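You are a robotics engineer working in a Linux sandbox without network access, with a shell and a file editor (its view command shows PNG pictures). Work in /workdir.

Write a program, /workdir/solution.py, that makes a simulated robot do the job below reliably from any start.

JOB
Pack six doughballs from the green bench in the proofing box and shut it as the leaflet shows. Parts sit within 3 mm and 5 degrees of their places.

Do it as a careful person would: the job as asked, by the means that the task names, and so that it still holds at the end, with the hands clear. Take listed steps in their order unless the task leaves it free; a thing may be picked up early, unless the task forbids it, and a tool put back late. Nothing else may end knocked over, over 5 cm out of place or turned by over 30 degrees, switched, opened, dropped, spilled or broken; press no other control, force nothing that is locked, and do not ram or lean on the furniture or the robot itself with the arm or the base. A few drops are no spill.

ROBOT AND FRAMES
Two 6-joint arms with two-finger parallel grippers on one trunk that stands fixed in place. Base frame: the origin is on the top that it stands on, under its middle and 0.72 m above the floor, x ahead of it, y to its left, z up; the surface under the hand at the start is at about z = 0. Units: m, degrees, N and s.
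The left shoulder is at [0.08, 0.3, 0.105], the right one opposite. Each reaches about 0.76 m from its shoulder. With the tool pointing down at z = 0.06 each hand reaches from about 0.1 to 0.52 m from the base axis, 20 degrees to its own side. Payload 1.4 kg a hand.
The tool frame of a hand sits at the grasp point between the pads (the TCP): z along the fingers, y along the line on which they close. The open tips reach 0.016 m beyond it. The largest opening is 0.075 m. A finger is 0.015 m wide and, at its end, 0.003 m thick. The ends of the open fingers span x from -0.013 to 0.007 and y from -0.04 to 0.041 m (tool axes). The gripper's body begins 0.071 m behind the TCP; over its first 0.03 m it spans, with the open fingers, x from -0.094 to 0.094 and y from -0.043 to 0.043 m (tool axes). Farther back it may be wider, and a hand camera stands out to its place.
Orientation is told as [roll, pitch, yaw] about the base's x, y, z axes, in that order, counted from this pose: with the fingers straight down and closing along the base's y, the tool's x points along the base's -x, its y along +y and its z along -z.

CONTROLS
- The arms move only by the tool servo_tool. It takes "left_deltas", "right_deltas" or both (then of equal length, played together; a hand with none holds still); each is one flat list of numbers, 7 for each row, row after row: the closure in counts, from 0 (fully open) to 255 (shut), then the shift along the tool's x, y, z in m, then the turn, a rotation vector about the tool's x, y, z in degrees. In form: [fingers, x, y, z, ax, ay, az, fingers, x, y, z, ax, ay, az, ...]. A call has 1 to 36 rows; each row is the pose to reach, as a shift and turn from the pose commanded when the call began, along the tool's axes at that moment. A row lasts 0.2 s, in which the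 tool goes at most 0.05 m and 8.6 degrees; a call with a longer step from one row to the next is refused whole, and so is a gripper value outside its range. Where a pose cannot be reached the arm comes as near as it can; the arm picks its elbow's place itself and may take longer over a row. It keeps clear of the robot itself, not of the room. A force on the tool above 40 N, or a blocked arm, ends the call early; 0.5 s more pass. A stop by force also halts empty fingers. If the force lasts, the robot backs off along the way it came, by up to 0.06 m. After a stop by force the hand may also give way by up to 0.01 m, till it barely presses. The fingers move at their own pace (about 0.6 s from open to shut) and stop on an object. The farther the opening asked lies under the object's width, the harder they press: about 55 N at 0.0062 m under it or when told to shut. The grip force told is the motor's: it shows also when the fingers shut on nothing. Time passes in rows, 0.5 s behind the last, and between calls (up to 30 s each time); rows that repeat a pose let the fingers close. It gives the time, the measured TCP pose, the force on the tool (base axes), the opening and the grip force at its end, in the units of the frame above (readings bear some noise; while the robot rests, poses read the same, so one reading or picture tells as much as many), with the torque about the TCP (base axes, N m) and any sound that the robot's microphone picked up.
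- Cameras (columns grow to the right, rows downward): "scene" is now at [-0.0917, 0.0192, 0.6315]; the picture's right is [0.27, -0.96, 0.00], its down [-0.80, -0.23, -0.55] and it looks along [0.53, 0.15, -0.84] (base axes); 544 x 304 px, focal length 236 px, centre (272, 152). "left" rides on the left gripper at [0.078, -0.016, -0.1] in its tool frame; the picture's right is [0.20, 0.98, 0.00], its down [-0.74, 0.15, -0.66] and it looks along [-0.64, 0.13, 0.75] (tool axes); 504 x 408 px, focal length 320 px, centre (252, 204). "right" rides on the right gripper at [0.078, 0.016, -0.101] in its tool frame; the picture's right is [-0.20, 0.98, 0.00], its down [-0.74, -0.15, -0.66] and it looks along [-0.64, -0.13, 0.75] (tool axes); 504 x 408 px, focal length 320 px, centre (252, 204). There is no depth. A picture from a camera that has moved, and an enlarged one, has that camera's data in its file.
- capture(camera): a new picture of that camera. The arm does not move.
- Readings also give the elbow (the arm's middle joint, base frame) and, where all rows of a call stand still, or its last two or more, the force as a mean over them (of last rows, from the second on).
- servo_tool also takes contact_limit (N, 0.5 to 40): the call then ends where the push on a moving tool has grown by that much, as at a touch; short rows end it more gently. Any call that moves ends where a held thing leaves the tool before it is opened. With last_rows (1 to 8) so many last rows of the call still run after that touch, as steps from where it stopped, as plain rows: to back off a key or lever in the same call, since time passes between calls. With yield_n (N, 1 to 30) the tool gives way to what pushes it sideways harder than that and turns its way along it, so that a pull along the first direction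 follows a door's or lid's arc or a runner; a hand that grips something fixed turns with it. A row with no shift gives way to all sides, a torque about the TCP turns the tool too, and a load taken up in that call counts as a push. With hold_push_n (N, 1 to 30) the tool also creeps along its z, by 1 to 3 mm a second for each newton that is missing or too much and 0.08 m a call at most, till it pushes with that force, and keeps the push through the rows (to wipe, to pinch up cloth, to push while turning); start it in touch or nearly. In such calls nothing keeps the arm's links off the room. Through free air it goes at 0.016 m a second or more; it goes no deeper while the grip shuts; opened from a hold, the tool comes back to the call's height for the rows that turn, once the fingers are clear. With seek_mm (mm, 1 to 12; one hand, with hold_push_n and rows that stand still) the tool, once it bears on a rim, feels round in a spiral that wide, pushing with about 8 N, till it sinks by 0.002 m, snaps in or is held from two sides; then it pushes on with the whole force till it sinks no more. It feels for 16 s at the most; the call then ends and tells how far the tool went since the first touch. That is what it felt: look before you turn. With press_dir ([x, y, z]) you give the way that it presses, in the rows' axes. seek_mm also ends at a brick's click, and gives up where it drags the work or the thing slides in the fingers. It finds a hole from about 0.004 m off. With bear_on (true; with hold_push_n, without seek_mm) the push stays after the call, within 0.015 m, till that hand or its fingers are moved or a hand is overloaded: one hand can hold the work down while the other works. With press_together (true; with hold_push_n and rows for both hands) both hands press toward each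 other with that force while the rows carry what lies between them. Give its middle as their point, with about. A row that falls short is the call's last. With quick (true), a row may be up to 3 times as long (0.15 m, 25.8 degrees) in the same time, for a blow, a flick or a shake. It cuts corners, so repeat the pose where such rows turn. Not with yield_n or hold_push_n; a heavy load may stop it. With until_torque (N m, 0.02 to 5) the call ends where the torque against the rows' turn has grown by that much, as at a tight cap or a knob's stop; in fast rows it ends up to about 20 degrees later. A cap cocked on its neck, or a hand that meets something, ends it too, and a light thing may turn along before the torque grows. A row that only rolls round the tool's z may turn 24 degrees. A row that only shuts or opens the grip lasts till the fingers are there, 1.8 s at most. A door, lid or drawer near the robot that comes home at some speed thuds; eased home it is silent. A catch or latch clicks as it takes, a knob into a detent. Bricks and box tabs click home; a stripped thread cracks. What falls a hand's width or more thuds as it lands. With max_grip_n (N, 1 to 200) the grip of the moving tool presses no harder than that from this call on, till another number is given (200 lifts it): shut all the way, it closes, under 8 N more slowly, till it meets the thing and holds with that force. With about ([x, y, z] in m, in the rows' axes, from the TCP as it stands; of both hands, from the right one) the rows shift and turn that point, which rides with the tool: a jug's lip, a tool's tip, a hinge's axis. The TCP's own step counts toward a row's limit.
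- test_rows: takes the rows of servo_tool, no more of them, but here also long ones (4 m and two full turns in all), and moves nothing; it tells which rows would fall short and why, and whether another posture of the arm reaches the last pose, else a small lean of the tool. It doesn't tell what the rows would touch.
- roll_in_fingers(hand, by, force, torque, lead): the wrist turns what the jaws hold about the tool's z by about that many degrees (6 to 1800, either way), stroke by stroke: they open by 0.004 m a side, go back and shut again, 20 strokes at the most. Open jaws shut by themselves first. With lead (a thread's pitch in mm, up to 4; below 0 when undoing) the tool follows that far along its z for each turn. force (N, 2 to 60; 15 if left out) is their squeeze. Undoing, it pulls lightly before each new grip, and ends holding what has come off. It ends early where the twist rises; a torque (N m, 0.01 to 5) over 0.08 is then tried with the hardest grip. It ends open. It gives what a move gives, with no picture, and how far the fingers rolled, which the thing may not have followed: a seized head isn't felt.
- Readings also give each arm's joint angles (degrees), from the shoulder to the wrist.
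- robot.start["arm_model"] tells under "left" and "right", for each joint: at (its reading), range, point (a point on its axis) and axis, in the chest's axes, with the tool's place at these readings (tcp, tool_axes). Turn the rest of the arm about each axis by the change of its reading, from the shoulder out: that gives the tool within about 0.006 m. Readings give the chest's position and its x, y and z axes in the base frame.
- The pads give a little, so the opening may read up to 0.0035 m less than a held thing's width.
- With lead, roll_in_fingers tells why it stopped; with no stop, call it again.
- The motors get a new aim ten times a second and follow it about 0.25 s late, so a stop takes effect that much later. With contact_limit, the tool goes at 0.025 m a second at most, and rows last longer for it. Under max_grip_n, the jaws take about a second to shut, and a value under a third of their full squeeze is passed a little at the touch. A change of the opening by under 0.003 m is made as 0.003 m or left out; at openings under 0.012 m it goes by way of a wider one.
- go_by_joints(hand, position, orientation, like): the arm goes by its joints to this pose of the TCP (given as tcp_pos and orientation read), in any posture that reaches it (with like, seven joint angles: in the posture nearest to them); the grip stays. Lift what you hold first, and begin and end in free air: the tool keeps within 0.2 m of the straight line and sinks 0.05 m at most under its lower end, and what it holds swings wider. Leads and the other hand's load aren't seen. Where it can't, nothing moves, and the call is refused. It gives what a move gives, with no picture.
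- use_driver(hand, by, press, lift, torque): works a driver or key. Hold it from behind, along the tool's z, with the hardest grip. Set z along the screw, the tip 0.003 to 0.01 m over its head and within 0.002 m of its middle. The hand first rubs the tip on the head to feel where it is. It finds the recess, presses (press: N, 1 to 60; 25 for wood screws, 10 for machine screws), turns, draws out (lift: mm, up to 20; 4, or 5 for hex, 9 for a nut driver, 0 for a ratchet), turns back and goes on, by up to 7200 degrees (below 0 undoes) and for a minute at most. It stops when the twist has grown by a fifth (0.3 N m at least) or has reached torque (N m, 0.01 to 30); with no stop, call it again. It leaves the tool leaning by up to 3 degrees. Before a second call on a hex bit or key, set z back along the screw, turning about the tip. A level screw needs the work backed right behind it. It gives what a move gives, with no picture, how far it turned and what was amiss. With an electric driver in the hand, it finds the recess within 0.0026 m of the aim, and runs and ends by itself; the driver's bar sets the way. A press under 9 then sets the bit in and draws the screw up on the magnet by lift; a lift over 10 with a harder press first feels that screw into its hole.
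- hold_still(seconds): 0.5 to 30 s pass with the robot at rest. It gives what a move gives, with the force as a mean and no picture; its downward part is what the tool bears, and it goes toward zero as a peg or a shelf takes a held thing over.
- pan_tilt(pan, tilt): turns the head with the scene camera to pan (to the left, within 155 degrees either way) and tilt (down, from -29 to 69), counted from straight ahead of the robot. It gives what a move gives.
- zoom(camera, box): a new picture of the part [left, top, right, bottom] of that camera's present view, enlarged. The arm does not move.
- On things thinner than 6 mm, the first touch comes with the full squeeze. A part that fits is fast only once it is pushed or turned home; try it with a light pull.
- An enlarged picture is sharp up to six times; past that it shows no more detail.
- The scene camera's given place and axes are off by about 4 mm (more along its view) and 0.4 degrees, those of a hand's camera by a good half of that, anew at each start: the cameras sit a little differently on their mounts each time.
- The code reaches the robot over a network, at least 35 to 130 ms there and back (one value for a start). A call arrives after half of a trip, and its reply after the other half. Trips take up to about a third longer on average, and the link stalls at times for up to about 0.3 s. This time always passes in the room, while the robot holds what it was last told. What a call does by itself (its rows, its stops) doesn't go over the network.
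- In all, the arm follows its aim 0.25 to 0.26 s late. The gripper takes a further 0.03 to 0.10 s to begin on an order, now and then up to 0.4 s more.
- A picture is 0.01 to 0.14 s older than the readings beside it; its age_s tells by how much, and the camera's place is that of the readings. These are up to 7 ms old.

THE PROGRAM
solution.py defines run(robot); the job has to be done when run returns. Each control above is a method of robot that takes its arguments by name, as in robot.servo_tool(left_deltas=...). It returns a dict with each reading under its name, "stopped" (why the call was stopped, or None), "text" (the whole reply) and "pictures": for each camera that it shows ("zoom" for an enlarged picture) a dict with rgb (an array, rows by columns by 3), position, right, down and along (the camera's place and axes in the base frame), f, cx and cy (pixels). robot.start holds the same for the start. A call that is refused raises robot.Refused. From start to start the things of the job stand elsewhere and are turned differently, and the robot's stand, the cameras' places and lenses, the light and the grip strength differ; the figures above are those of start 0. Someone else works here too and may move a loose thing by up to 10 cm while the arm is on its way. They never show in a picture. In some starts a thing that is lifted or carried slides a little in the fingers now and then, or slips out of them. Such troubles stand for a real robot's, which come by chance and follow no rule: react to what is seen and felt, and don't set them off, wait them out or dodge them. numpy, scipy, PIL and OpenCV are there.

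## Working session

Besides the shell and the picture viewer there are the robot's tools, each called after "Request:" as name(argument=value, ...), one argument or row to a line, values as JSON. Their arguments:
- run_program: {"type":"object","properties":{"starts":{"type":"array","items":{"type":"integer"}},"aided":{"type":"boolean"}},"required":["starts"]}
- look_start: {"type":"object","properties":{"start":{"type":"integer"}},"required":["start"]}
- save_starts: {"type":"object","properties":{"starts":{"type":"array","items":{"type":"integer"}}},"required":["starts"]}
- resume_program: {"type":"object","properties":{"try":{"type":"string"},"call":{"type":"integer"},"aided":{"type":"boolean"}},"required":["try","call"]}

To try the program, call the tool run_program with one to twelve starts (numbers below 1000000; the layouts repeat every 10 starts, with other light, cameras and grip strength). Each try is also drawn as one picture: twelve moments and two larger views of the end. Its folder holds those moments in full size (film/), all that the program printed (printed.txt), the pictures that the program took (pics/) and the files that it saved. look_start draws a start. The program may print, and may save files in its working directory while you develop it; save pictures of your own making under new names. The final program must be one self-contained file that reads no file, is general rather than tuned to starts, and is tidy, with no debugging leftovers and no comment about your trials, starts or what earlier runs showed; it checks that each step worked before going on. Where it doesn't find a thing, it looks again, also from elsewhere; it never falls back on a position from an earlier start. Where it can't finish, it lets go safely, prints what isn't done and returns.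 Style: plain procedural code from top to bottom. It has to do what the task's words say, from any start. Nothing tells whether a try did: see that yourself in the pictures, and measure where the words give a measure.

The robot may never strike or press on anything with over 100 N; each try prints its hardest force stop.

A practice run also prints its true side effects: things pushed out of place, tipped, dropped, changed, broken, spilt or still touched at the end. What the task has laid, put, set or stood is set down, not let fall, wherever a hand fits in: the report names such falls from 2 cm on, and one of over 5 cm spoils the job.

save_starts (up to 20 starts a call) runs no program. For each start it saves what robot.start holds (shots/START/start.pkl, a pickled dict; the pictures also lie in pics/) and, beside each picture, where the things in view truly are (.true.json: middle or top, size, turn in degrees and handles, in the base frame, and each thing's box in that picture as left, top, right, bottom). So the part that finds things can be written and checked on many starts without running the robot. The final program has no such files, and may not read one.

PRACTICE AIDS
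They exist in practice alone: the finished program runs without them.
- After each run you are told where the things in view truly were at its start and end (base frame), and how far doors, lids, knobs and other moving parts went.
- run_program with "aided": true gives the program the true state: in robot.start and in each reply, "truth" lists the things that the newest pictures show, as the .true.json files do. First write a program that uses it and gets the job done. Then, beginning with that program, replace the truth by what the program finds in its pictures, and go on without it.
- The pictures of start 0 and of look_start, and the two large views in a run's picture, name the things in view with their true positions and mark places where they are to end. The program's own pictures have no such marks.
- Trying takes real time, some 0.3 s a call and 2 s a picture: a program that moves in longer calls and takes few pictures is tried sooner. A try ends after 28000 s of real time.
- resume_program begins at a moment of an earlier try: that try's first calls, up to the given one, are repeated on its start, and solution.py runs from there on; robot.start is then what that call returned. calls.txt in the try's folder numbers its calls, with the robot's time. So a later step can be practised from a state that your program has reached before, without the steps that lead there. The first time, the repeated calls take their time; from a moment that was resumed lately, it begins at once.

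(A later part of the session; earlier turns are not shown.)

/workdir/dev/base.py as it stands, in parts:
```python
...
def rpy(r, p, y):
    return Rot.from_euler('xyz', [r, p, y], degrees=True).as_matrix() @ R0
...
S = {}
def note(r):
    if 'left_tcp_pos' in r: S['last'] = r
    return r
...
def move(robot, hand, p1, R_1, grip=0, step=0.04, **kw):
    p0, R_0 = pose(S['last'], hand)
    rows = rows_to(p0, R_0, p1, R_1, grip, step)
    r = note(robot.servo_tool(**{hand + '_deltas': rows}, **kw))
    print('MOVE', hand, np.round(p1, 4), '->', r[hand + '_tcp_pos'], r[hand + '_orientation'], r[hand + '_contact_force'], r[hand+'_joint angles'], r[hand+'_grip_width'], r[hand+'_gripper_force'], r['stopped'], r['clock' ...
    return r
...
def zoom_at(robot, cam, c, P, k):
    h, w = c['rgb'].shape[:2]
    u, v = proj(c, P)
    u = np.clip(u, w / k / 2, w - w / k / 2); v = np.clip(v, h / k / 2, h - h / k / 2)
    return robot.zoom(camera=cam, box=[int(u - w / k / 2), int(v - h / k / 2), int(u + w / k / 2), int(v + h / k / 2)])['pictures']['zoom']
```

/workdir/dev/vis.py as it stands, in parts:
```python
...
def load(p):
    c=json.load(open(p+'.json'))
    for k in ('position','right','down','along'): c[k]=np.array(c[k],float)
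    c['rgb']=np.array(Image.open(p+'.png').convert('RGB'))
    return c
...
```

View /workdir/pics/a.png

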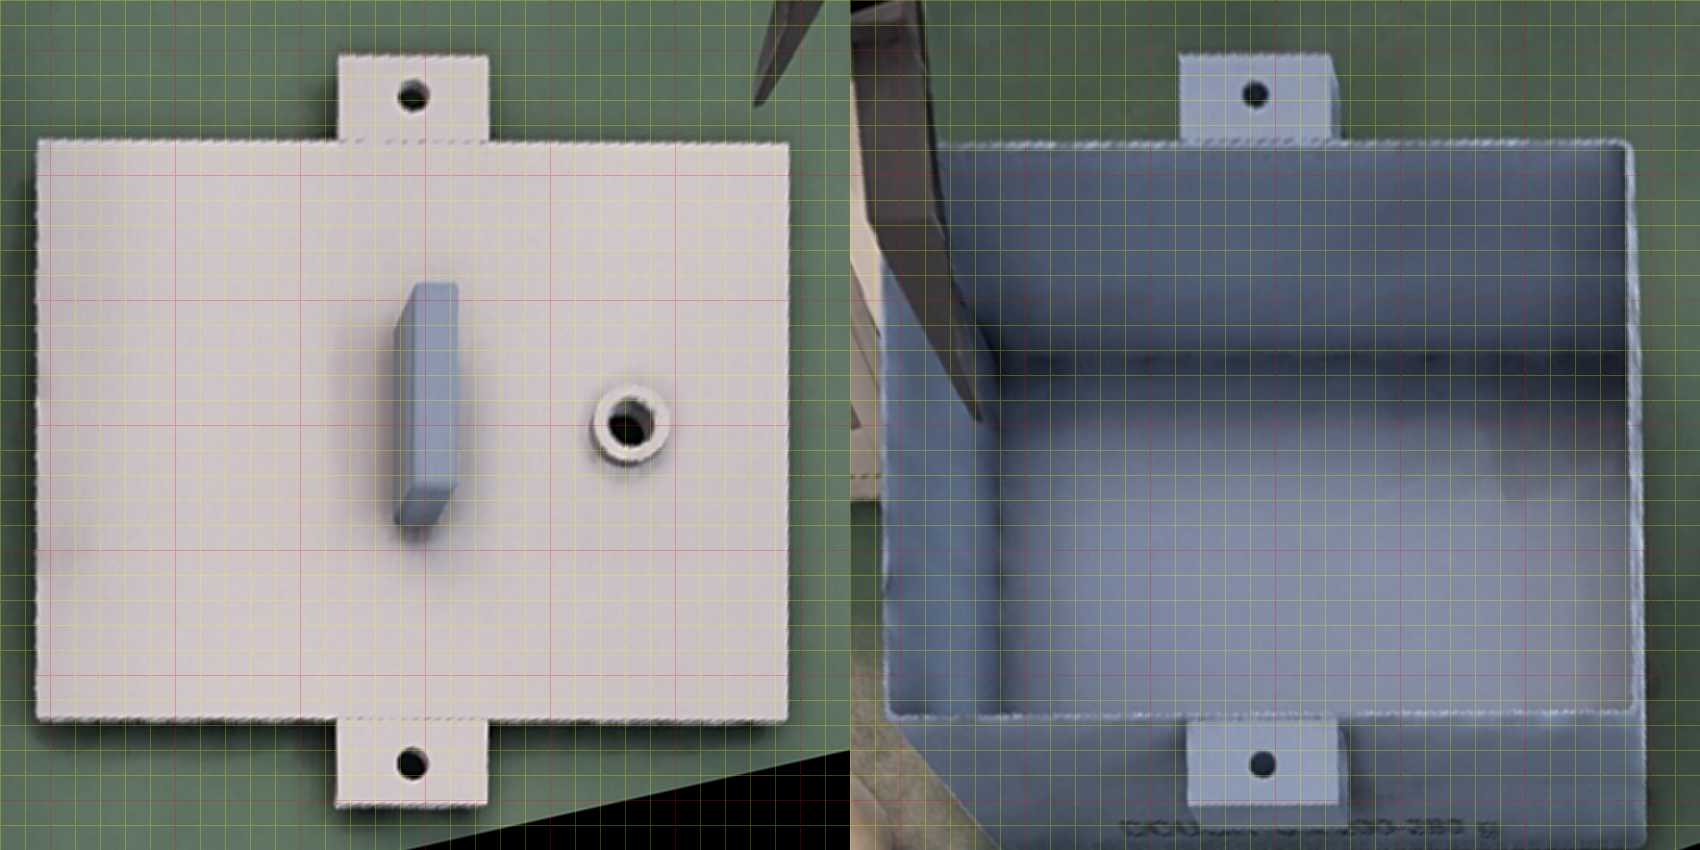

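```bash
cd /workdir; cat dev/base.py > solution.py; cat >> solution.py <<'EOF'
LOG = []
def snap(robot, hand, tag):
    r = robot.capture(camera=hand)
    LOG.append(dict(tag=tag, hand=hand, pic=r['pictures'][hand], st={k: v for k, v in S['last'].items() if k not in ('pictures', 'text')}, truth=r.get('truth')))
def run(robot):
    st = note(robot.start)
    T = {t['name']: t for t in st['truth'] if 'centre' in t}
    b = np.array(T['proofing box']['centre']); l = np.array(T['proofing box lid']['centre'])
    snap(robot, 'left', 'start'); snap(robot, 'right', 'start')
    for p, o in [([0.30, 0.2, 0.15], (0, 0, 0)), ([0.27, 0.16, 0.15], (0, 0, 0)), ([0.25, 0.16, 0.15], (0, -20, 0)), ([0.28, 0.2, 0.15], (0, 0, -40)),
                 ([0.36, 0.25, 0.15], (0, 0, -80)), ([0.42, 0.25, 0.15], (0, -10, -90)), ([0.42, 0.16, 0.15], (0, -15, -30)), ([0.48, 0.16, 0.15], (0, -25, -15)), ([0.52, 0.16, 0.15], (0, -30, -15)),
                 ([0.40, 0.1, 0.15], (0, -20, 20)), ([0.33, 0.08, 0.15], (0, -10, 50)), ([0.26, 0.2, 0.15], (0, 0, 0)), ([0.18, 0.16, 0.12], (0, -10, 0)), ([0.16, 0.14, 0.08], (0, -20, 0)),
                 ([0.25, 0.3, 0.15], (0, 0, -40)), ([0.3, 0.42, 0.14], (0, 0, -70))]:
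        move(robot, 'left', p, rpy(*o)); snap(robot, 'left', 'box')
    move(robot, 'left', [0.25, 0.45, 0.14], rpy(0, 0, 30))
    c = robot.capture(camera='scene')['pictures']['scene']
    for P in (b, l):
        z = zoom_at(robot, 'scene', c, P, 3)
        LOG.append(dict(tag='scene', hand='scene', pic=z))
    for p, o in [(l + [0, 0, 0.12], (0, 0, 0)), (l + [-0.06, 0, 0.1], (0, -10, 0)), (l + [-0.02, 0, 0.06], (0, -30, 0)), (l + [-0.03, -0.05, 0.1], (0, -10, 40)),
                 ([0.33, 0.0, 0.16], (0, -30, 30)), ([0.3, 0.08, 0.16], (0, -30, 20)), (l + [-0.05, 0, 0.1], (0, 0, 0))]:
        move(robot, 'right', p, rpy(*o)); snap(robot, 'right', 'lid')
    pickle.dump(dict(log=LOG, start={k: v for k, v in st.items()}), open('log.pkl', 'wb'))
EOF
```

```text
(no output)
```

Request:
run_program(
  starts=[0,1,7],
  aided=true,
)

```text
start 0: the program ran to its end; ended at 42 s after 52 calls; force stops 0; side effects: none; picture: runs/005_start0/film.png
truly, at the start (base frame, m): doughball middle [0.209, 0.512, 0.028]; proofing box top [0.41, 0.16, 0.004], turned -93.0 degrees; doughball middle [0.307, 0.624, 0.028]; doughball middle [0.307, 0.398, 0.028]; doughball middle [0.209, 0.624, 0.028]; doughball middle [0.209, 0.399, 0.028]; proofing box middle [0.41, 0.16, 0.045], turned -93.0 degrees; proofing box lid middle [0.355, -0.183, 0.019], turned -87.0 degrees; vent bung middle [0.129, 0.093, 0.029], turned 161.0 degrees; locking peg middle [0.173, 0.215, 0.027], turned 161.0 degrees; locking peg middle [0.151, 0.154, 0.027], turned 161.0 degrees; red towel middle [0.299, -0.548, 0.022], its own corners [[0.256, -0.653, 0.026], [0.387, -0.613, 0.003], [0.309, -0.586, 0.06], [0.2, -0.44, 0.003]], 19% lying open; proofing leaflet middle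 [0.564, 0.54, 0.133], turned -90.0 degrees; peg block middle [0.151, 0.154, 0.013], turned 161.0 degrees
truly, at the end (base frame, m): proofing box top [0.357, 0.162, 0.004], turned -93.0 degrees; doughball middle [0.307, 0.398, 0.028]; doughball middle [0.307, 0.51, 0.027]; doughball middle [0.209, 0.399, 0.028]; proofing box middle [0.357, 0.162, 0.045], turned -93.0 degrees; proofing box lid middle [0.355, -0.183, 0.019], turned -87.0 degrees; vent bung middle [0.129, 0.093, 0.029], turned 161.0 degrees; locking peg middle [0.173, 0.215, 0.027], turned 161.0 degrees; locking peg middle [0.151, 0.154, 0.027], turned 161.0 degrees; proofing leaflet middle [0.564, 0.54, 0.133], turned -90.0 degrees; peg block middle [0.151, 0.154, 0.013], turned 161.0 degrees; red towel middle [0.299, -0.548, 0.022], its own corners [[0.256, -0.653, 0.026], [0.387, -0.613, 0.003], [0.309, -0.586, 0.06], [0.2, -0.44, 0.003]], 19% lying open; fire grate middle [0.243, 0.852, 0.018], turned 0.0 degrees
eft [0.16 0.14 0.08] -> [0.1601, 0.1396, 0.0801] [0.1, -19.8, -0.1] [1.3, 0.1, 1.6] [62.1, -22.6, 0.0, 131.9, 61.2, 107.5, 60.5] 0.075 0.0 None 22.6 [("left joints allow a turn about the tool's z of", [200.0, -50.0])]
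MOVE left [0.25 0.3  0.15] -> [0.2495, 0.3008, 0.1505] [0.5, -0.3, -39.4] [-2.0, -0.2, -1.6] [7.1, -10.5, 0.0, 108.3, 81.7, 90.2, -32.3] 0.075 0.1 None 24.7 [("left joints allow a turn about the tool's z of", [90.0, -160.0])]
MOVE left [0.3  0.42 0.14] -> [0.2988, 0.4199, 0.1394] [-0.4, 0.1, -70.2] [-0.8, -1.1, -1.3] [-17.1, -1.0, 0.0, 102.4, 79.0, 90.1, -87.3] 0.075 0.0 None 26.4 [("left joints allow a turn about the tool's z of", [20.0, -220.0])]
MOVE left [0.25 0.45 0.14] -> [0.2514, 0.4503, 0.1401] [0.2, -0.2, 29.4] [1.8, 0.6, 0.5] [-36.7, 3.0, 0.0, 98.0, 78.7, 90.1, -7.3] 0.075 0.0 None 30.1 [("left joints allow a turn about the tool's z of", [110.0, -130.0])]
MOVE right [ 0.355 -0.183  0.139] -> [0.3557, -0.1819, 0.1379] [0.4, 0.0, 0.3] [4.5, 0.5, 0.9] [19.0, 19.5, 0.0, 78.7, 81.7, 89.7, 18.8] 0.075 0.0 None 31.7 [("right joints allow a turn about the tool's z of", [100.0, -140.0])]
MOVE right [ 0.295 -0.183  0.119] -> [0.2933, -0.1843, 0.1195] [-0.4, -9.6, 0.1] [3.0, 0.6, 1.0] [25.2, -1.7, 0.0, 106.6, 66.7, 94.4, 24.8] 0.075 0.0 None 32.9 [("right joints allow a turn about the tool's z of", [90.0, -150.0])]
MOVE right [ 0.335 -0.183  0.079] -> [0.3358, -0.1828, 0.0803] [0.2, -30.0, -0.6] [2.2, 0.5, 0.5] [26.9, -9.0, 0.0, 125.1, 36.7, 103.2, 24.3] 0.075 0.1 None 34.2 [("right joints allow a turn about the tool's z of", [90.0, -150.0])]
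MOVE right [ 0.325 -0.233  0.119] -> [0.3258, -0.2326, 0.1188] [-0.7, -10.2, 39.9] [-3.2, -0.4, -1.8] [15.8, 0.3, 0.0, 104.8, 65.2, 86.5, -23.7] 0.075 0.1 None 36.3 [("right joints allow a turn about the tool's z of", [150.0, -90.0])]
MOVE right [0.33 0.   0.16] -> [0.3265, -0.0005, 0.1622] [0.6, -29.7, 30.2] [-2.8, -2.5, -1.1] [50.3, 11.5, 0.0, 85.5, 54.6, 99.3, 17.6] 0.075 0.0 None 38.2 [("right joints allow a turn about the tool's z of", [100.0, -140.0])]
MOVE right [0.3  0.08 0.16] -> [0.3017, 0.081, 0.1599] [0.3, -30.4, 20.1] [-1.5, -4.9, -2.4] [61.4, 26.5, 0.0, 65.4, 64.1, 109.3, 37.1] 0.075 0.1 None 39.5 [("right joints allow a turn about the tool's z of", [80.0, -160.0])]
MOVE right [ 0.305 -0.183  0.119] -> [0.3047, -0.184, 0.1183] [-0.7, -0.5, -0.5] [2.3, 0.7, 0.5] [22.2, 8.3, 0.0, 97.2, 74.4, 90.8, 22.8] 0.075 0.0 None 41.6 [("right joints allow a turn about the tool's z of", [100.0, -150.0])]

start 1: the program ran to its end; ended at 41 s after 52 calls; force stops 0; side effects: none; picture: runs/005_start1/film.png
truly, at the start (base frame, m): proofing box top [0.4, 0.17, 0.004], turned -90.0 degrees; doughball middle [0.307, 0.51, 0.027]; doughball middle [0.209, 0.512, 0.028]; doughball middle [0.307, 0.624, 0.028]; doughball middle [0.307, 0.398, 0.028]; doughball middle [0.209, 0.624, 0.028]; proofing box middle [0.4, 0.17, 0.045], turned -90.0 degrees; proofing box lid middle [0.405, -0.155, 0.019], turned -88.0 degrees; vent bung middle [0.161, 0.056, 0.029], turned 178.0 degrees; locking peg middle [0.165, 0.186, 0.027], turned 178.0 degrees; locking peg middle [0.163, 0.121, 0.027], turned 178.0 degrees; proofing leaflet middle [0.564, 0.54, 0.133], turned -90.0 degrees; red towel middle [0.299, -0.548, 0.022], its own corners [[0.256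, -0.653, 0.026], [0.387, -0.613, 0.003], [0.309, -0.586, 0.06], [0.2, -0.44, 0.003]], 19% lying open; peg block middle [0.163, 0.121, 0.013], turned 178.0 degrees; filler stopper middle [0.475, -0.535, -0.158], turned 180.0 degrees; basil pot middle [0.575, -0.54, -0.122], turned -90.0 degrees
truly, at the end (base frame, m): doughball middle [0.209, 0.399, 0.028]; proofing box top [0.4, 0.17, 0.004], turned -90.0 degrees; doughball middle [0.307, 0.51, 0.027]; doughball middle [0.307, 0.398, 0.028]; doughball middle [0.209, 0.624, 0.028]; proofing box middle [0.4, 0.17, 0.045], turned -90.0 degrees; proofing box lid middle [0.405, -0.155, 0.019], turned -88.0 degrees; vent bung middle [0.161, 0.056, 0.029], turned 178.0 degrees; locking peg middle [0.165, 0.186, 0.027], turned 178.0 degrees; locking peg middle [0.163, 0.121, 0.027], turned 178.0 degrees; proofing leaflet middle [0.564, 0.54, 0.133], turned -90.0 degrees; peg block middle [0.163, 0.121, 0.013], turned 178.0 degrees; red towel middle [0.299, -0.548, 0.022], its own corners [[0.256, -0.653, 0.026], [0.387, -0.613, 0.003], [0.309, -0.586, 0.06], [0.2, -0.44, 0.003]], 19% lying open; fire grate middle [0.243, 0.852, 0.018], turned 0.0 degrees
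low a turn about the tool's z of", [200.0, -50.0])]
MOVE left [0.25 0.3  0.15] -> [0.2488, 0.3022, 0.1509] [0.6, -0.3, -39.3] [-2.3, 0.5, -1.9] [6.8, -10.6, 0.0, 108.3, 81.8, 90.3, -32.5] 0.0749 0.2 None 24.4 [("left joints allow a turn about the tool's z of", [90.0, -170.0])]
MOVE left [0.3  0.42 0.14] -> [0.3024, 0.4201, 0.1399] [-0.3, 0.0, -70.0] [0.3, -0.1, 1.8] [-17.1, -0.3, 0.0, 101.6, 79.1, 90.0, -87.1] 0.0749 0.1 None 26.1 [("left joints allow a turn about the tool's z of", [20.0, -220.0])]
MOVE left [0.25 0.45 0.14] -> [0.2494, 0.4498, 0.1394] [0.0, 0.2, 29.2] [3.4, 1.7, 1.5] [-36.9, 3.0, 0.0, 98.3, 78.9, 90.0, -7.7] 0.0749 0.1 None 29.9 [("left joints allow a turn about the tool's z of", [110.0, -130.0])]
MOVE right [ 0.405 -0.155  0.139] -> [0.4052, -0.166, 0.1378] [0.6, -0.3, 0.2] [-3.9, -1.3, -1.8] [18.9, 32.8, 0.0, 59.3, 87.5, 89.6, 18.7] 0.0749 0.0 None 31.5 [('right hand out of reach, approached as far as the arm can', 'row 4 (row 4: joint 4 at its end (1 is at the shoulder); short by 0.011 m and 0.0 degrees)'), ("right joints allow a turn about the tool's z of", [100.0, -140.0])]
MOVE right [ 0.345 -0.155  0.119] -> [0.3454, -0.1541, 0.1161] [-0.3, -9.6, 0.4] [2.7, 1.6, 0.6] [26.0, 11.3, 0.0, 93.2, 66.9, 94.4, 25.3] 0.0749 0.1 None 32.6 [("right joints allow a turn about the tool's z of", [90.0, -150.0])]
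MOVE right [ 0.385 -0.155  0.079] -> [0.3827, -0.1551, 0.0798] [0.1, -30.1, -0.7] [1.8, 1.7, 1.6] [27.6, 3.0, 0.0, 113.8, 36.1, 103.7, 25.0] 0.0749 0.1 None 33.9 [("right joints allow a turn about the tool's z of", [90.0, -150.0])]
MOVE right [ 0.375 -0.205  0.119] -> [0.3754, -0.2061, 0.1204] [-0.5, -10.0, 40.0] [-2.1, 0.0, -1.1] [17.8, 12.5, 0.0, 90.8, 67.2, 86.7, -21.9] 0.0749 0.1 None 36.0 [("right joints allow a turn about the tool's z of", [150.0, -100.0])]
MOVE right [0.33 0.   0.16] -> [0.3292, 0.0003, 0.1617] [0.2, -29.7, 30.5] [-1.8, -2.6, -2.1] [50.2, 12.2, 0.0, 84.8, 54.7, 99.4, 17.2] 0.0749 0.1 None 37.8 [("right joints allow a turn about the tool's z of", [100.0, -140.0])]
MOVE right [0.3  0.08 0.16] -> [0.3011, 0.0813, 0.1596] [0.5, -30.3, 19.7] [-1.9, -4.5, -2.2] [61.4, 26.5, 0.0, 65.5, 64.1, 109.2, 37.4] 0.0749 0.0 None 39.2 [("right joints allow a turn about the tool's z of", [80.0, -160.0])]
MOVE right [ 0.355 -0.155  0.119] -> [0.3532, -0.1588, 0.1216] [-0.4, -0.7, -0.4] [-0.4, 0.5, 1.0] [23.0, 20.3, 0.0, 81.2, 78.1, 90.7, 23.4] 0.0749 0.0 None 41.2 [("right joints allow a turn about the tool's z of", [90.0, -150.0])]

start 7: the program ran to its end; ended at 43 s after 52 calls; force stops 0; side effects: none; picture: runs/005_start7/film.png
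truly, at the start (base frame, m): doughball middle [0.307, 0.51, 0.027]; proofing box top [0.428, 0.163, 0.004], turned -91.0 degrees; doughball middle [0.209, 0.512, 0.028]; doughball middle [0.307, 0.624, 0.028]; doughball middle [0.307, 0.398, 0.028]; doughball middle [0.209, 0.624, 0.028]; proofing box middle [0.428, 0.163, 0.045], turned -91.0 degrees; proofing box lid middle [0.348, -0.217, 0.019], turned -95.0 degrees; vent bung middle [0.163, 0.093, 0.029], turned 150.0 degrees; locking peg middle [0.229, 0.206, 0.027], turned 150.0 degrees; locking peg middle [0.196, 0.149, 0.027], turned 150.0 degrees; peg block middle [0.196, 0.149, 0.013], turned 150.0 degrees; proofing leaflet middle [0.564, 0.54, 0.133], turned -90.0 degrees; red towel middle [0.299, -0.548, 0.022], its own corners [[0.256, -0.653, 0.026], [0.387, -0.613, 0.003], [0.309, -0.586, 0.06], [0.2, -0.44, 0.003]], 19% lying open
truly, at the end (base frame, m): doughball middle [0.307, 0.51, 0.027]; proofing box top [0.428, 0.163, 0.004], turned -91.0 degrees; doughball middle [0.209, 0.399, 0.028]; doughball middle [0.307, 0.398, 0.028]; doughball middle [0.209, 0.624, 0.028]; proofing box middle [0.428, 0.163, 0.045], turned -91.0 degrees; proofing box lid middle [0.406, -0.256, 0.019], turned -100.0 degrees; vent bung middle [0.163, 0.093, 0.029], turned 150.0 degrees; locking peg middle [0.229, 0.206, 0.027], turned 150.0 degrees; locking peg middle [0.196, 0.149, 0.027], turned 150.0 degrees; proofing leaflet middle [0.564, 0.54, 0.133], turned -90.0 degrees; peg block middle [0.196, 0.149, 0.013], turned 150.0 degrees; red towel middle [0.299, -0.548, 0.022], its own corners [[0.256, -0.653, 0.026], [0.387, -0.613, 0.003], [0.309, -0.586, 0.06], [0.2, -0.44, 0.003]], 19% lying open; fire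 grate middle [0.243, 0.852, 0.018], turned 0.0 degrees
.16 0.14 0.08] -> [0.16, 0.1406, 0.0813] [0.3, -20.4, -0.2] [0.9, -0.7, 1.0] [62.5, -23.0, 0.0, 131.9, 61.5, 108.1, 60.9] 0.0749 0.1 None 22.8 [("left joints allow a turn about the tool's z of", [200.0, -50.0])]
MOVE left [0.25 0.3  0.15] -> [0.2514, 0.3002, 0.1488] [0.5, -0.3, -39.4] [0.0, -0.4, -1.5] [7.2, -10.1, 0.0, 108.3, 81.2, 90.3, -32.2] 0.0749 0.1 None 24.9 [("left joints allow a turn about the tool's z of", [90.0, -160.0])]
MOVE left [0.3  0.42 0.14] -> [0.2967, 0.4183, 0.1397] [-0.3, 0.2, -69.9] [-2.0, -0.8, -1.7] [-16.9, -1.6, 0.0, 102.9, 79.0, 90.1, -86.7] 0.0749 0.1 None 26.7 [("left joints allow a turn about the tool's z of", [20.0, -220.0])]
MOVE left [0.25 0.45 0.14] -> [0.2525, 0.4515, 0.1398] [-0.2, 0.1, 29.2] [1.9, 0.2, 0.9] [-36.9, 3.7, 0.0, 97.4, 79.0, 89.8, -7.7] 0.0749 0.0 None 30.4 [("left joints allow a turn about the tool's z of", [110.0, -130.0])]
MOVE right [ 0.348 -0.217  0.139] -> [0.3479, -0.2166, 0.138] [0.0, 0.2, 0.2] [3.6, 0.7, 0.0] [14.1, 15.7, 0.0, 83.8, 80.7, 89.9, 13.8] 0.0749 0.2 None 32.0 [("right joints allow a turn about the tool's z of", [100.0, -140.0])]
MOVE right [ 0.288 -0.217  0.119] -> [0.2868, -0.2172, 0.1195] [0.1, -9.7, 0.1] [2.5, 0.5, 0.2] [18.9, -6.1, 0.0, 110.7, 66.2, 93.0, 18.5] 0.0749 0.1 None 33.2 [("right joints allow a turn about the tool's z of", [100.0, -150.0])]
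MOVE right [ 0.328 -0.217  0.079] -> [0.3283, -0.218, 0.0796] [0.2, -30.1, -0.6] [1.2, 1.5, 0.9] [20.2, -14.3, 0.0, 129.6, 36.1, 100.1, 18.2] 0.0749 0.1 None 34.5 [("right joints allow a turn about the tool's z of", [100.0, -140.0])]
MOVE right [ 0.318 -0.267  0.119] -> [0.319, -0.2666, 0.1188] [-0.8, -10.2, 39.8] [-0.7, 0.2, -1.0] [9.3, -2.6, 0.0, 107.6, 65.8, 85.6, -30.0] 0.0749 0.1 None 36.7 [("right joints allow a turn about the tool's z of", [160.0, -90.0])]
MOVE right [0.33 0.   0.16] -> [0.3266, -0.0, 0.1613] [0.3, -29.6, 30.8] [-2.3, -2.7, -2.3] [50.3, 11.8, 0.0, 85.3, 54.6, 99.2, 17.2] 0.0749 0.1 None 38.8 [("right joints allow a turn about the tool's z of", [100.0, -140.0])]
MOVE right [0.3  0.08 0.16] -> [0.3007, 0.0808, 0.1615] [0.2, -30.3, 19.9] [-1.5, -4.1, -1.7] [61.5, 26.8, 0.0, 64.6, 65.0, 109.4, 37.4] 0.0749 0.1 None 40.1 [("right joints allow a turn about the tool's z of", [80.0, -160.0])]
MOVE right [ 0.298 -0.217  0.119] -> [0.2986, -0.2168, 0.118] [-0.5, -0.5, -0.7] [0.0, 0.9, 0.7] [16.6, 4.5, 0.0, 101.4, 73.7, 90.6, 17.3] 0.0749 0.0 None 42.5 [("right joints allow a turn about the tool's z of", [100.0, -140.0])]
```

```bash
cd /workdir; cat > dev/fit.py <<'EOF'
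import numpy as np, cv2
from scipy.spatial.transform import Rotation as Rot
BLUE = np.array([0.0, 0.0, 1.0]); BLUISH = np.array([-0.5, -1.0, 1.5]); WHITE = np.array([0.4, 0.2, 0.4]); RED = np.array([1.0, 0, 0])
def project(c, P):
    d = np.asarray(P, float) - c['position']
    z = np.maximum(d @ c['along'], 1e-3)
    return np.stack([c['cx'] + c['f'] * (d @ c['right']) / z, c['cy'] + c['f'] * (d @ c['down']) / z], -1)
def sample(img, uv):
    uv = uv.astype(np.float32) - 0.5
    return cv2.remap(img, uv[..., 0], uv[..., 1], cv2.INTER_LINEAR, borderMode=cv2.BORDER_REPLICATE)
def line(a, b, out, chan, gap=0.004):
    a, b = np.array(a, float), np.array(b, float)
    L = np.linalg.norm(b - a); n = max(2, int(L / gap))
    s = (0.002 + (L - 0.004) * (np.arange(n) + 0.5) / n) / L
    return np.hstack([a + s[:, None] * (b - a), np.tile(np.r_[(b - a) / L, out, chan], (n, 1))])
def hole(c, r, eye, chan, whole=False, n=24):
    a = np.arange(n) * 2 * np.pi / n
    d = np.stack([np.cos(a), np.sin(a), 0 * a], 1)
    e = np.hstack([c + r * d, np.cross([0, 0, 1], d), -d, np.tile(chan, (n, 1))])
    return e if whole else e[d @ (eye - c) > -0.1 * np.linalg.norm((eye - c)[:2])]
def outline(lo, hi, eye, chan, gap=0.004):
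    out = []
    for k in range(3):
        i, j = (k + 1) % 3, (k + 2) % 3
        for si in (0, 1):
            for sj in (0, 1):
                a = np.array(lo, float); a[i] = (lo, hi)[si][i]; a[j] = (lo, hi)[sj][j]
                b = a.copy(); b[k] = hi[k]
                fi = (eye[i] - a[i]) * (2 * si - 1) > 0; fj = (eye[j] - a[j]) * (2 * sj - 1) > 0
                if fi != fj and b[k] - a[k] > 0.008:
                    o = np.zeros(3); o[i] = 2 * si - 1; o[j] = 2 * sj - 1
                    out.append(line(a, b, o, chan, gap))
    return out
HX, HY, H, TABX, TABY, HOLEX = 0.115, 0.15, 0.09, 0.149, 0.03, 0.1335
def rim(z, chan):
    e = []
    for s in (-1, 1):
        e.append(line([-HX, s * HY, z], [HX, s * HY, z], [0, s, 0], chan))
        e.append(line([s * TABX, -TABY, z], [s * TABX, TABY, z], [s, 0, 0], chan, 0.002))
        for k in (-1, 1):
            e.append(line([s * HX, k * TABY, z], [s * HX, k * HY, z], [s, 0, 0], chan))
            e.append(line([s * HX, k * TABY, z], [s * TABX, k * TABY, z], [0, k, 0], chan, 0.002))
    return e
def lid_edges(eye):
    e = rim(0, WHITE)
    e += [hole(np.array([s * HOLEX, 0, 0]), 0.0065, eye, WHITE) for s in (-1, 1)]
    e.append(hole(np.array([0, -0.085, 0.003]), 0.0095, eye, WHITE))
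    e += outline([-0.04, -0.008, 0], [0.04, 0.008, 0.026], eye, -RED, 0.003)
    return np.vstack(e)
def box_edges(eye):
    e = rim(H, BLUE)
    for s in (-1, 1):
        e.append(line([-HX + .003, s * (HY - .003), H], [HX - .003, s * (HY - .003), H], [0, -s, 0], BLUE))
        e.append(line([s * (HX - .003), -HY + .003, H], [s * (HX - .003), HY - .003, H], [-s, 0, 0], BLUE))
        e.append(hole(np.array([s * HOLEX, 0, H]), 0.00525, eye, BLUE, True))
    e += [x for x in outline([-HX, -HY, 0], [HX, HY, H], eye, BLUISH) if x[:, 2].min() < H - 0.001]
    return np.vstack(e)
def fit_edges(pic, model, R, t, sig, reach, free=None, dbg=None):
    img = cv2.GaussianBlur(pic['rgb'].astype(np.float32), (0, 0), 0.7)
    h, w = img.shape[:2]
    Ri, ti = R, t.copy(); x = np.zeros(6); sig = np.array(sig, float)
    for r in reach:
        E = model(R.T @ (pic['position'] - t))
        P = E[:, :3] @ R.T + t
        uv = project(pic, P)
        tg = project(pic, P + 1e-4 * E[:, 3:6] @ R.T) - uv; tg /= np.linalg.norm(tg, axis=1)[:, None] + 1e-12
        n = tg[:, ::-1] * [1, -1]
        n *= np.sign(((project(pic, P + 1e-4 * E[:, 6:9] @ R.T) - uv) * n).sum(1))[:, None]
        ok = (uv > 3).all(1) & (uv < [w - 3, h - 3]).all(1)
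        if free is not None: ok &= sample(free.astype(np.float32), uv[None])[0] > 0.99
        if ok.sum() < 12: return R, t, 0, 0, np.eye(6)
        E, uv, tg, n = E[ok], uv[ok], tg[ok], n[ok]
        st = 0.5 if r < 12 else 1.0
        s = np.arange(-r - 2, r + 2.01, st)
        prof = sum(sample(img, uv[:, None] + s[None, :, None] * n[:, None] + k * tg[:, None]) for k in (-1.5, 0, 1.5)) / 3
        prof = (prof * E[:, None, 9:12]).sum(2)
        k = int(1 / st)
        g = (prof[:, :-2 * k] - prof[:, 2 * k:]) / 2; s = s[k:-k]
        if free is not None:
            g *= sample(free.astype(np.float32), uv[:, None] + s[None, :, None] * n[:, None]) > 0.99
        j = np.argmax((g * np.exp(-0.5 * (s / r) ** 2))[:, 1:-1], 1) + 1; i = np.arange(len(j))
        a, b, c = g[i, j - 1], g[i, j], g[i, j + 1]
        off = s[j] + st * np.clip(0.5 * (a - c) / np.minimum(a - 2 * b + c, -1e-6), -1, 1)
        wt = np.clip((b - 1.5) / 6, 0, 1)
        hit = uv + off[:, None] * n
        def res(x):
            Rx = Rot.from_rotvec(x[3:]).as_matrix() @ Ri
            return ((project(pic, E[:, :3] @ Rx.T + ti + x[:3]) - hit) * n).sum(1)
        for sc in (r, r / 2, r / 3, r / 4, r / 4):
            e = res(x); Jm = np.stack([(res(x + 1e-5 * d) - e) / 1e-5 for d in np.eye(6)], 1)
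            sc = max(sc, 0.5)
            W = wt / (1 + (e / sc) ** 2) ** 2 / (2 * sc) ** 2
            A = Jm.T @ (W[:, None] * Jm) + np.diag(sig ** -2.0)
            x = x - np.linalg.solve(A, Jm.T @ (W * e) + x / sig ** 2)
        R, t = Rot.from_rotvec(x[3:]).as_matrix() @ Ri, ti + x[:3]
    e = res(x); good = (np.abs(e) < 1.0) & (wt > 0.2)
    if dbg is not None: dbg.update(uv=hit - 0 * n, model=project(pic, E[:, :3] @ R.T + t), good=good, e=e, E=E, n=n, wt=wt)
    return R, t, good.mean(), good.sum(), np.linalg.inv(A)
def draw(pic, dbg, sc=2):
    im = cv2.resize(pic['rgb'], None, fx=sc, fy=sc, interpolation=cv2.INTER_CUBIC)
    for p, g in zip(dbg.get('model', []), dbg.get('good', [])):
        cv2.circle(im, tuple((p * sc * 16 - 8).astype(int)), 20, (0, 255, 0) if g else (255, 0, 0), -1, cv2.LINE_AA, 4)
    return im
EOF
cat > dev/t3.py <<'EOF'
import sys; sys.path.insert(0,'dev')
from fit import *
import pickle
from PIL import Image
np.set_printoptions(precision=1,suppress=True,linewidth=200)
ims=[]
for run in ('005_start1',):
    D=pickle.load(open(f'runs/{run}/log.pkl','rb'))
    T={t['name']:t for t in D['start']['truth'] if 'centre' in t}
    for k,L in enumerate(D['log']):
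        for t in L.get('truth') or []:
            if 'centre' in t: T[t['name']]=t
        isbox=L['hand']=='left' or k==18
        tr=T['proofing box' if isbox else 'proofing box lid']
        R=Rot.from_euler('z',tr['yaw']+90,degrees=True).as_matrix(); t=np.array(tr['centre'][:2]+[0 if isbox else 0.012])
        pic=L['pic']; free=None
        if L['hand']!='scene':
            g=cv2.GaussianBlur(pic['rgb'].astype(np.float32),(0,0),1.5)
            dark=(g.max(2)<110)&(g.max(2)-g.min(2)<14); dark[:130]=0
            n,lab=cv2.connectedComponents(dark.astype(np.uint8)); dark=lab==lab[400,250]
            free=cv2.dilate(dark.astype(np.uint8),np.ones((9,9)))==0
        dbg={}
        R1,t1,fr,n,C=fit_edges(pic,box_edges if isbox else lid_edges,R,t,[.02]*3+[.07]*3,(30,30,20,12,8,5,3,2,2),free,dbg)
        out=[]
        if L['hand']!='scene':
            p=np.array(L['st'][L['hand']+'_tcp_pos'])
            dR=R@R1.T; pt=dR@(p-t1)+t
            print(k,L['hand'],p*1000,np.array(L['st'][L['hand']+'_orientation']),'true-read',(pt-p)*1000,np.degrees(Rot.from_matrix(dR).as_rotvec()),'%.2f %d'%(fr,n))
        else: print(k,(t1-t)*1000,np.degrees(Rot.from_matrix(R1@R.T).as_rotvec()),fr,n)
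        im=np.zeros((408,544,3),np.uint8); d=draw(pic,dbg,1); im[:d.shape[0],:d.shape[1]]=d; ims.append(im)
ims=[ims[i] for i in (2,3,5,6,8,10,14,18,19,20,21,22)]
Image.fromarray(np.vstack([np.hstack(ims[i:i+3]) for i in range(0,12,3)])).save('pics/a.png')
EOF
python3 dev/t3.py
```

```text
0 left [399.7 297.6 118.2] [-0.3 -0.4  0.3] true-read [-3.2  0.7  0.2] [ 1.7  1.6 -0.9] 0.76 97
1 right [ 397.  -297.7  131.6] [ 0.3  0.1 -0.3] true-read [4.6 1.4 0.6] [ 2.6 -1.2  1.6] 0.82 144
2 left [300.2 199.1 150.9] [-0.3  0.  -0.1] true-read [ 1.6  5.3 -0.4] [ 2.6  1.5 -0.7] 0.77 356
3 left [268.9 161.7 150.6] [ 0.2  0.2 -0.2] true-read [ 2.4  7.4 -0.2] [ 2.8  1.  -0.7] 0.74 370
4 left [249.7 159.7 148.4] [ -0.1 -19.6   0.1] true-read [ 2.9  9.2 -3. ] [ 3.1  0.7 -0.1] 0.83 420
5 left [280.5 200.  150.2] [  0.9  -0.6 -39.6] true-read [4.2 7.3 0.6] [ 2.9  0.9 -0.7] 0.78 382
6 left [360.9 249.6 149.2] [ -0.1   0.  -80.1] true-read [3.8 3.8 0.8] [ 3.   1.4 -0.7] 0.78 275
7 left [419.2 249.4 149.8] [  0.1  -9.8 -89.7] true-read [ 2.9  3.2 -1. ] [ 2.9  1.9 -0.5] 0.75 219
8 left [418.9 160.7 151.9] [ -0.7 -14.5 -30.6] true-read [ 4.1  7.9 -4.7] [ 2.1  1.3 -1. ] 0.85 173
9 left [479.4 160.5 149.2] [  0.2 -25.4 -15.3] true-read [ 0.9  3.1 -4.3] [2.7 2.3 0.3] 0.95 206
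10 left [520.7 161.  150.6] [  0. -30. -14.] true-read [ 0.7  2.7 -5.8] [2.4 2.3 0.5] 0.85 157
11 left [401.   99.2 148.6] [ -0.3 -20.   19.5] true-read [ 2.1  6.1 -2.8] [ 3.1  1.1 -0.3] 0.91 254
12 left [329.4  82.6 150.9] [  0.4 -10.3  49.8] true-read [ 3.2  7.2 -2.9] [ 3.3  0.3 -0.6] 0.72 354
13 left [260.1 197.4 150. ] [ 0.3 -0.3  0.5] true-read [ 2.2  6.9 -0.2] [ 2.7  1.2 -0.7] 0.74 324
14 left [177.2 159.4 118.7] [-0.7 -9.2 -0.1] true-read [ 3.2 10.  -1.6] [ 3.3  0.  -0.3] 0.78 240
15 left [160.8 139.3  81.1] [  0.1 -20.1  -0.4] true-read [ 6.2 11.6 -2.9] [ 3.3 -1.  -0.4] 0.81 219
16 left [248.8 302.2 150.9] [  0.6  -0.3 -39.3] true-read [0.8 5.2 0.4] [ 2.3  1.7 -0.5] 0.44 129
17 left [302.4 420.1 139.9] [ -0.3   0.  -70. ] true-read [0.4 8.5 3.4] [-0.1  2.5 -0.6] 0.53 113
18 [ 8.8  0.9 -0.3] [-0.2  0.1  0. ] 0.8964285714285715 753
19 [6.9 1.2 1.3] [ 0.1 -0.4 -0.3] 0.8315789473684211 395
20 right [ 405.2 -166.   137.8] [ 0.6 -0.3  0.2] true-read [-0.6  4.6 -0.1] [ 2.5 -1.1  1.6] 0.80 218
21 right [ 345.4 -154.1  116.1] [-0.3 -9.6  0.4] true-read [-0.9  4.6  0.7] [ 2.2 -0.6  1.9] 0.84 231
22 right [ 382.7 -155.1   79.8] [  0.1 -30.1  -0.7] true-read [-1.3  3.   3.2] [ 1.5 -0.5  2.4] 0.83 211
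23 right [ 375.4 -206.1  120.4] [ -0.5 -10.   40. ] true-read [-1.4  6.6  1.5] [ 1.7 -1.5  1.7] 0.82 225
24 right [329.2   0.3 161.7] [  0.2 -29.7  30.5] true-read [-7.2  6.6  2.1] [ 1.1 -0.   2.5] 1.00 94
25 right [301.1  81.3 159.6] [  0.5 -30.3  19.7] true-read [-23.2  11.3  13.9] [0.8 1.9 2.5] 0.86 78
26 right [ 353.2 -158.8  121.6] [-0.4 -0.7 -0.4] true-read [-0.1  4.1 -0.1] [ 2.2 -1.   1.4] 0.89 242
```

View /workdir/pics/a.png

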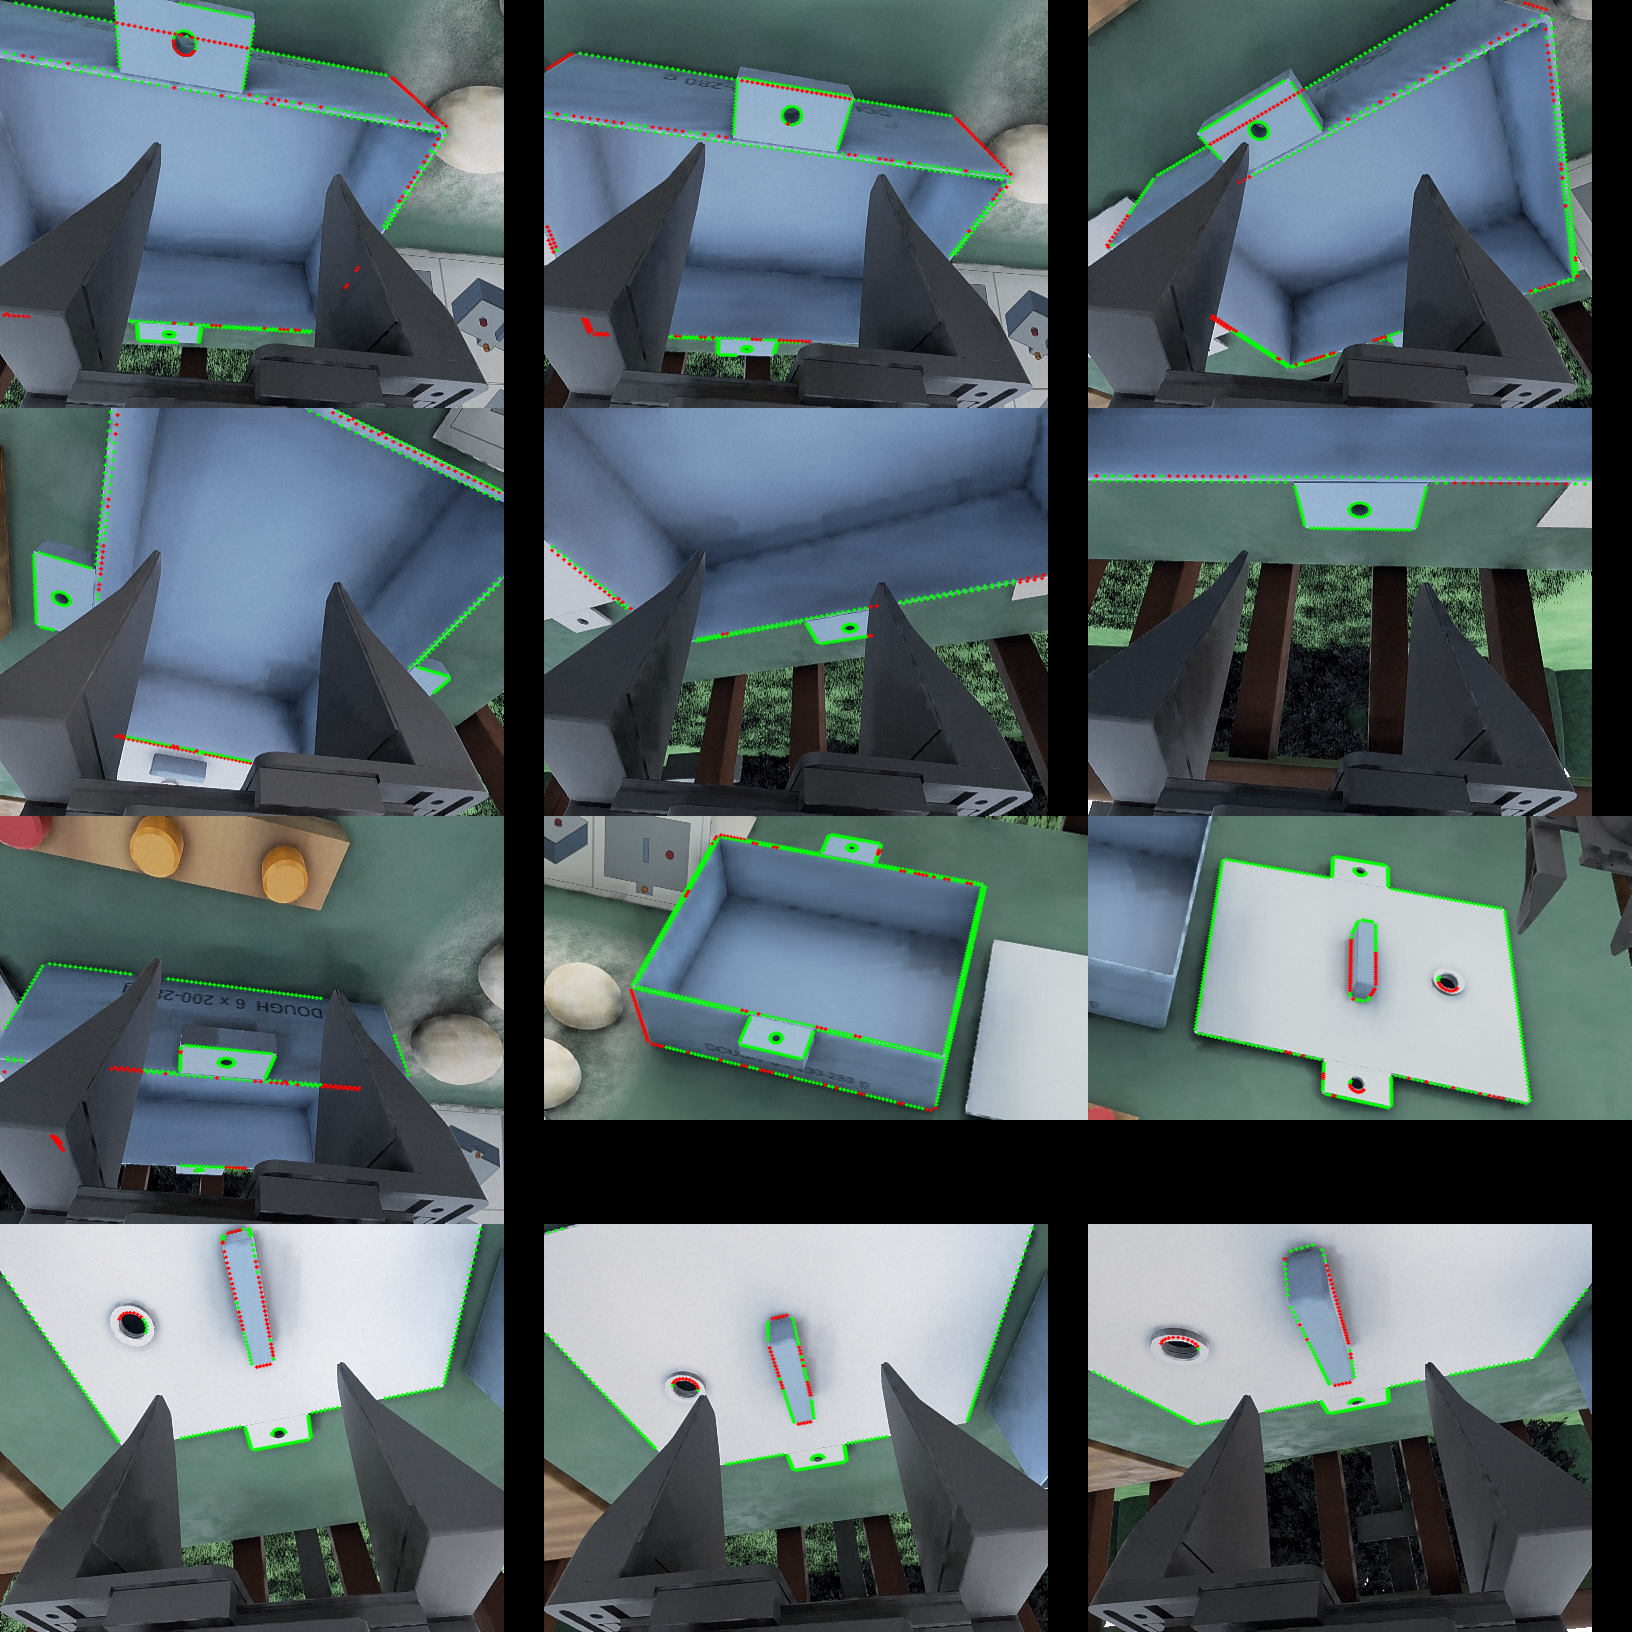

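```bash
cd /workdir; cat > dev/t4.py <<'EOF'
import sys; sys.path.insert(0,'dev')
from fit import *
import pickle
np.set_printoptions(precision=2,suppress=True,linewidth=200)
def group(E,isbox):
    x,y,z=np.abs(E[:,0]),np.abs(E[:,1]),E[:,2]; o=E[:,6:9]
    g=np.array(['?']*len(E),dtype=object)
    rad=(o[:,0]*np.sign(E[:,0])+o[:,1]*np.sign(E[:,1]))
    g[(x>0.1149)&(x<0.1151)]='xout'; g[(y>0.1499)]='yout'; g[x>0.1489]='tabx'; g[(np.abs(y-0.03)<1e-4)&(x>0.1152)]='taby'
    g[np.hypot(x-HOLEX,y)<0.008]='hole'
    if isbox:
        g[np.abs(x-0.112)<1e-5]='xin'; g[np.abs(y-0.147)<1e-5]='yin'; g[z<0.089]='vert'; g[z<0.0001]='bottom'
    else:
        g[np.hypot(x,E[:,1]+0.085)<0.017]='vent'
        m=(x<0.041)&(y<0.009); g[m]='hvert'; g[m&(z>0.0255)&(y>0.0079)]='htopy'; g[m&(z>0.0255)&(x>0.0399)]='htopx'; g[m&(z<0.0005)&(y>0.0079)]='hboty'; g[m&(z<0.0005)&(x>0.0399)]='hbotx'
    return g
V=[]
for run in ('005_start0','005_start1','005_start7'):
    D=pickle.load(open(f'runs/{run}/log.pkl','rb'))
    T={t['name']:t for t in D['start']['truth'] if 'centre' in t}
    for k,L in enumerate(D['log']):
        for t in L.get('truth') or []:
            if 'centre' in t: T[t['name']]=t
        isbox=L['hand']=='left' or k==18
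        tr=T['proofing box' if isbox else 'proofing box lid']
        R=Rot.from_euler('z',tr['yaw']+90,degrees=True).as_matrix(); t=np.array(tr['centre'][:2]+[0 if isbox else 0.012])
        pic=L['pic']; free=None
        if L['hand']!='scene':
            g=cv2.GaussianBlur(pic['rgb'].astype(np.float32),(0,0),1.5)
            dark=(g.max(2)<110)&(g.max(2)-g.min(2)<14); dark[:130]=0
            n,lab=cv2.connectedComponents(dark.astype(np.uint8)); dark=lab==lab[400,250]
            free=cv2.dilate(dark.astype(np.uint8),np.ones((9,9)))==0
        dbg={}
        R1,t1,fr,n,C=fit_edges(pic,box_edges if isbox else lid_edges,R,t,[.02]*3+[.07]*3,(30,30,20,12,8,5,4,4),free,dbg)
        V.append(dict(run=run,k=k,isbox=isbox,pic=pic,R=R1,t=t1,dbg=dbg,fr=fr,n=n,Rt=R,tt=t,st=L.get('st'),hand=L['hand'],C=C,start=D['start']))
pickle.dump(V,open('dev/V.pkl','wb'))
for isbox in (True,False):
    W=[v for v in V if v['isbox']==isbox and v['fr']>0.55 and v['n']>150]
    names=sorted(set(np.concatenate([group(v['dbg']['E'],isbox) for v in W])))
    npar=2*len(names)+2; rows=[];es=[];ws=[]
    for iv,v in enumerate(W):
        d=v['dbg'];E=d['E'];g=group(E,isbox);R,t=v['R'],v['t']
        def f(P): return (project(v['pic'],P@R.T+t)*d['n']).sum(1)
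        P=E[:,:3];f0=f(P);J=np.zeros((len(E),npar+6*len(W)))
        o=E[:,6:9].copy();o[:,2]=0;o/=np.linalg.norm(o,axis=1)[:,None]+1e-9
        jo=(f(P+1e-5*o)-f0)/1e-2;jz=(f(P+[0,0,1e-5])-f0)/1e-2
        for i,nm in enumerate(names): J[g==nm,2*i]=jo[g==nm];J[g==nm,2*i+1]=jz[g==nm]
        m=g=='hole';J[m,npar-2]=((f(P+np.c_[np.sign(P[:,0]),0*P[:,:2]]*1e-5)-f0)/1e-2)[m]
        m=g=='vent';J[m,npar-1]=((f(P+[0,-1e-5,0])-f0)/1e-2)[m]
        for a in range(3):
            e3=np.eye(3)[a]*1e-5
            J[:,npar+6*iv+a]=(f(P+e3)-f0)/1e-2;J[:,npar+6*iv+3+a]=(f(P+np.cross(e3,P))-f0)/1e-3
        rows.append(J);es.append(d['e']);ws.append(d['wt'])
    J=np.vstack(rows);e=np.concatenate(es);w0=np.concatenate(ws);x=np.zeros(J.shape[1])
    pr=np.full(len(x),0.01);pr[:npar]=0.3
    pr[2*names.index('tabx')+1]=1e5
    if isbox: pr[2*names.index('tabx')]=1e5
    else: pr[2*names.index('yout')]=1e5
    for sc in (3,2,1.5,1,1,.7,.7,.7):
        r=e+J@x;w=w0/(1+(r/sc)**2)**2
        x=-np.linalg.solve(J.T@(w[:,None]*J)+np.diag(pr),J.T@(w*e))
    for i,nm in enumerate(names): print(isbox,nm,x[2*i:2*i+2],(J[:,2*i]!=0).sum(), '%.2f'%np.mean(np.abs(r[J[:,2*i]!=0])<0.6))
    print('holex, venty',x[npar-2:npar])
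EOF
python3 dev/t4.py
```

```text
True bottom [-0.06  1.3 ] 1800 0.84
True hole [ 0.04 -0.1 ] 1428 0.91
True tabx [ 0. -0.] 1327 0.96
True taby [ 0.08 -0.06] 1646 0.94
True vert [-1.63 -0.  ] 718 0.76
True xin [-0.01 -0.16] 3609 0.72
True xout [-0.38  0.14] 2688 0.75
True yin [0.   0.29] 1828 0.57
True yout [ 0.1 -0.1] 1792 0.57
holex, venty [-0.54 -0.  ]
False hbotx [ 1.77 -0.32] 88 0.47
False hboty [-1.2  -5.67] 416 0.43
False hole [ 0.62 -0.08] 271 0.95
False htopx [-1.14 -0.8 ] 90 0.99
False htopy [ 0.43 -1.17] 520 0.51
False hvert [-0.24  0.  ] 285 0.62
False tabx [0.21 0.  ] 633 0.97
False taby [ 0.24 -0.2 ] 700 0.99
False vent [0.55 1.49] 192 0.85
False xout [ 0.39 -0.24] 1073 0.92
False yout [0.   0.12] 1267 1.00
holex, venty [-0.44 -0.06]
```

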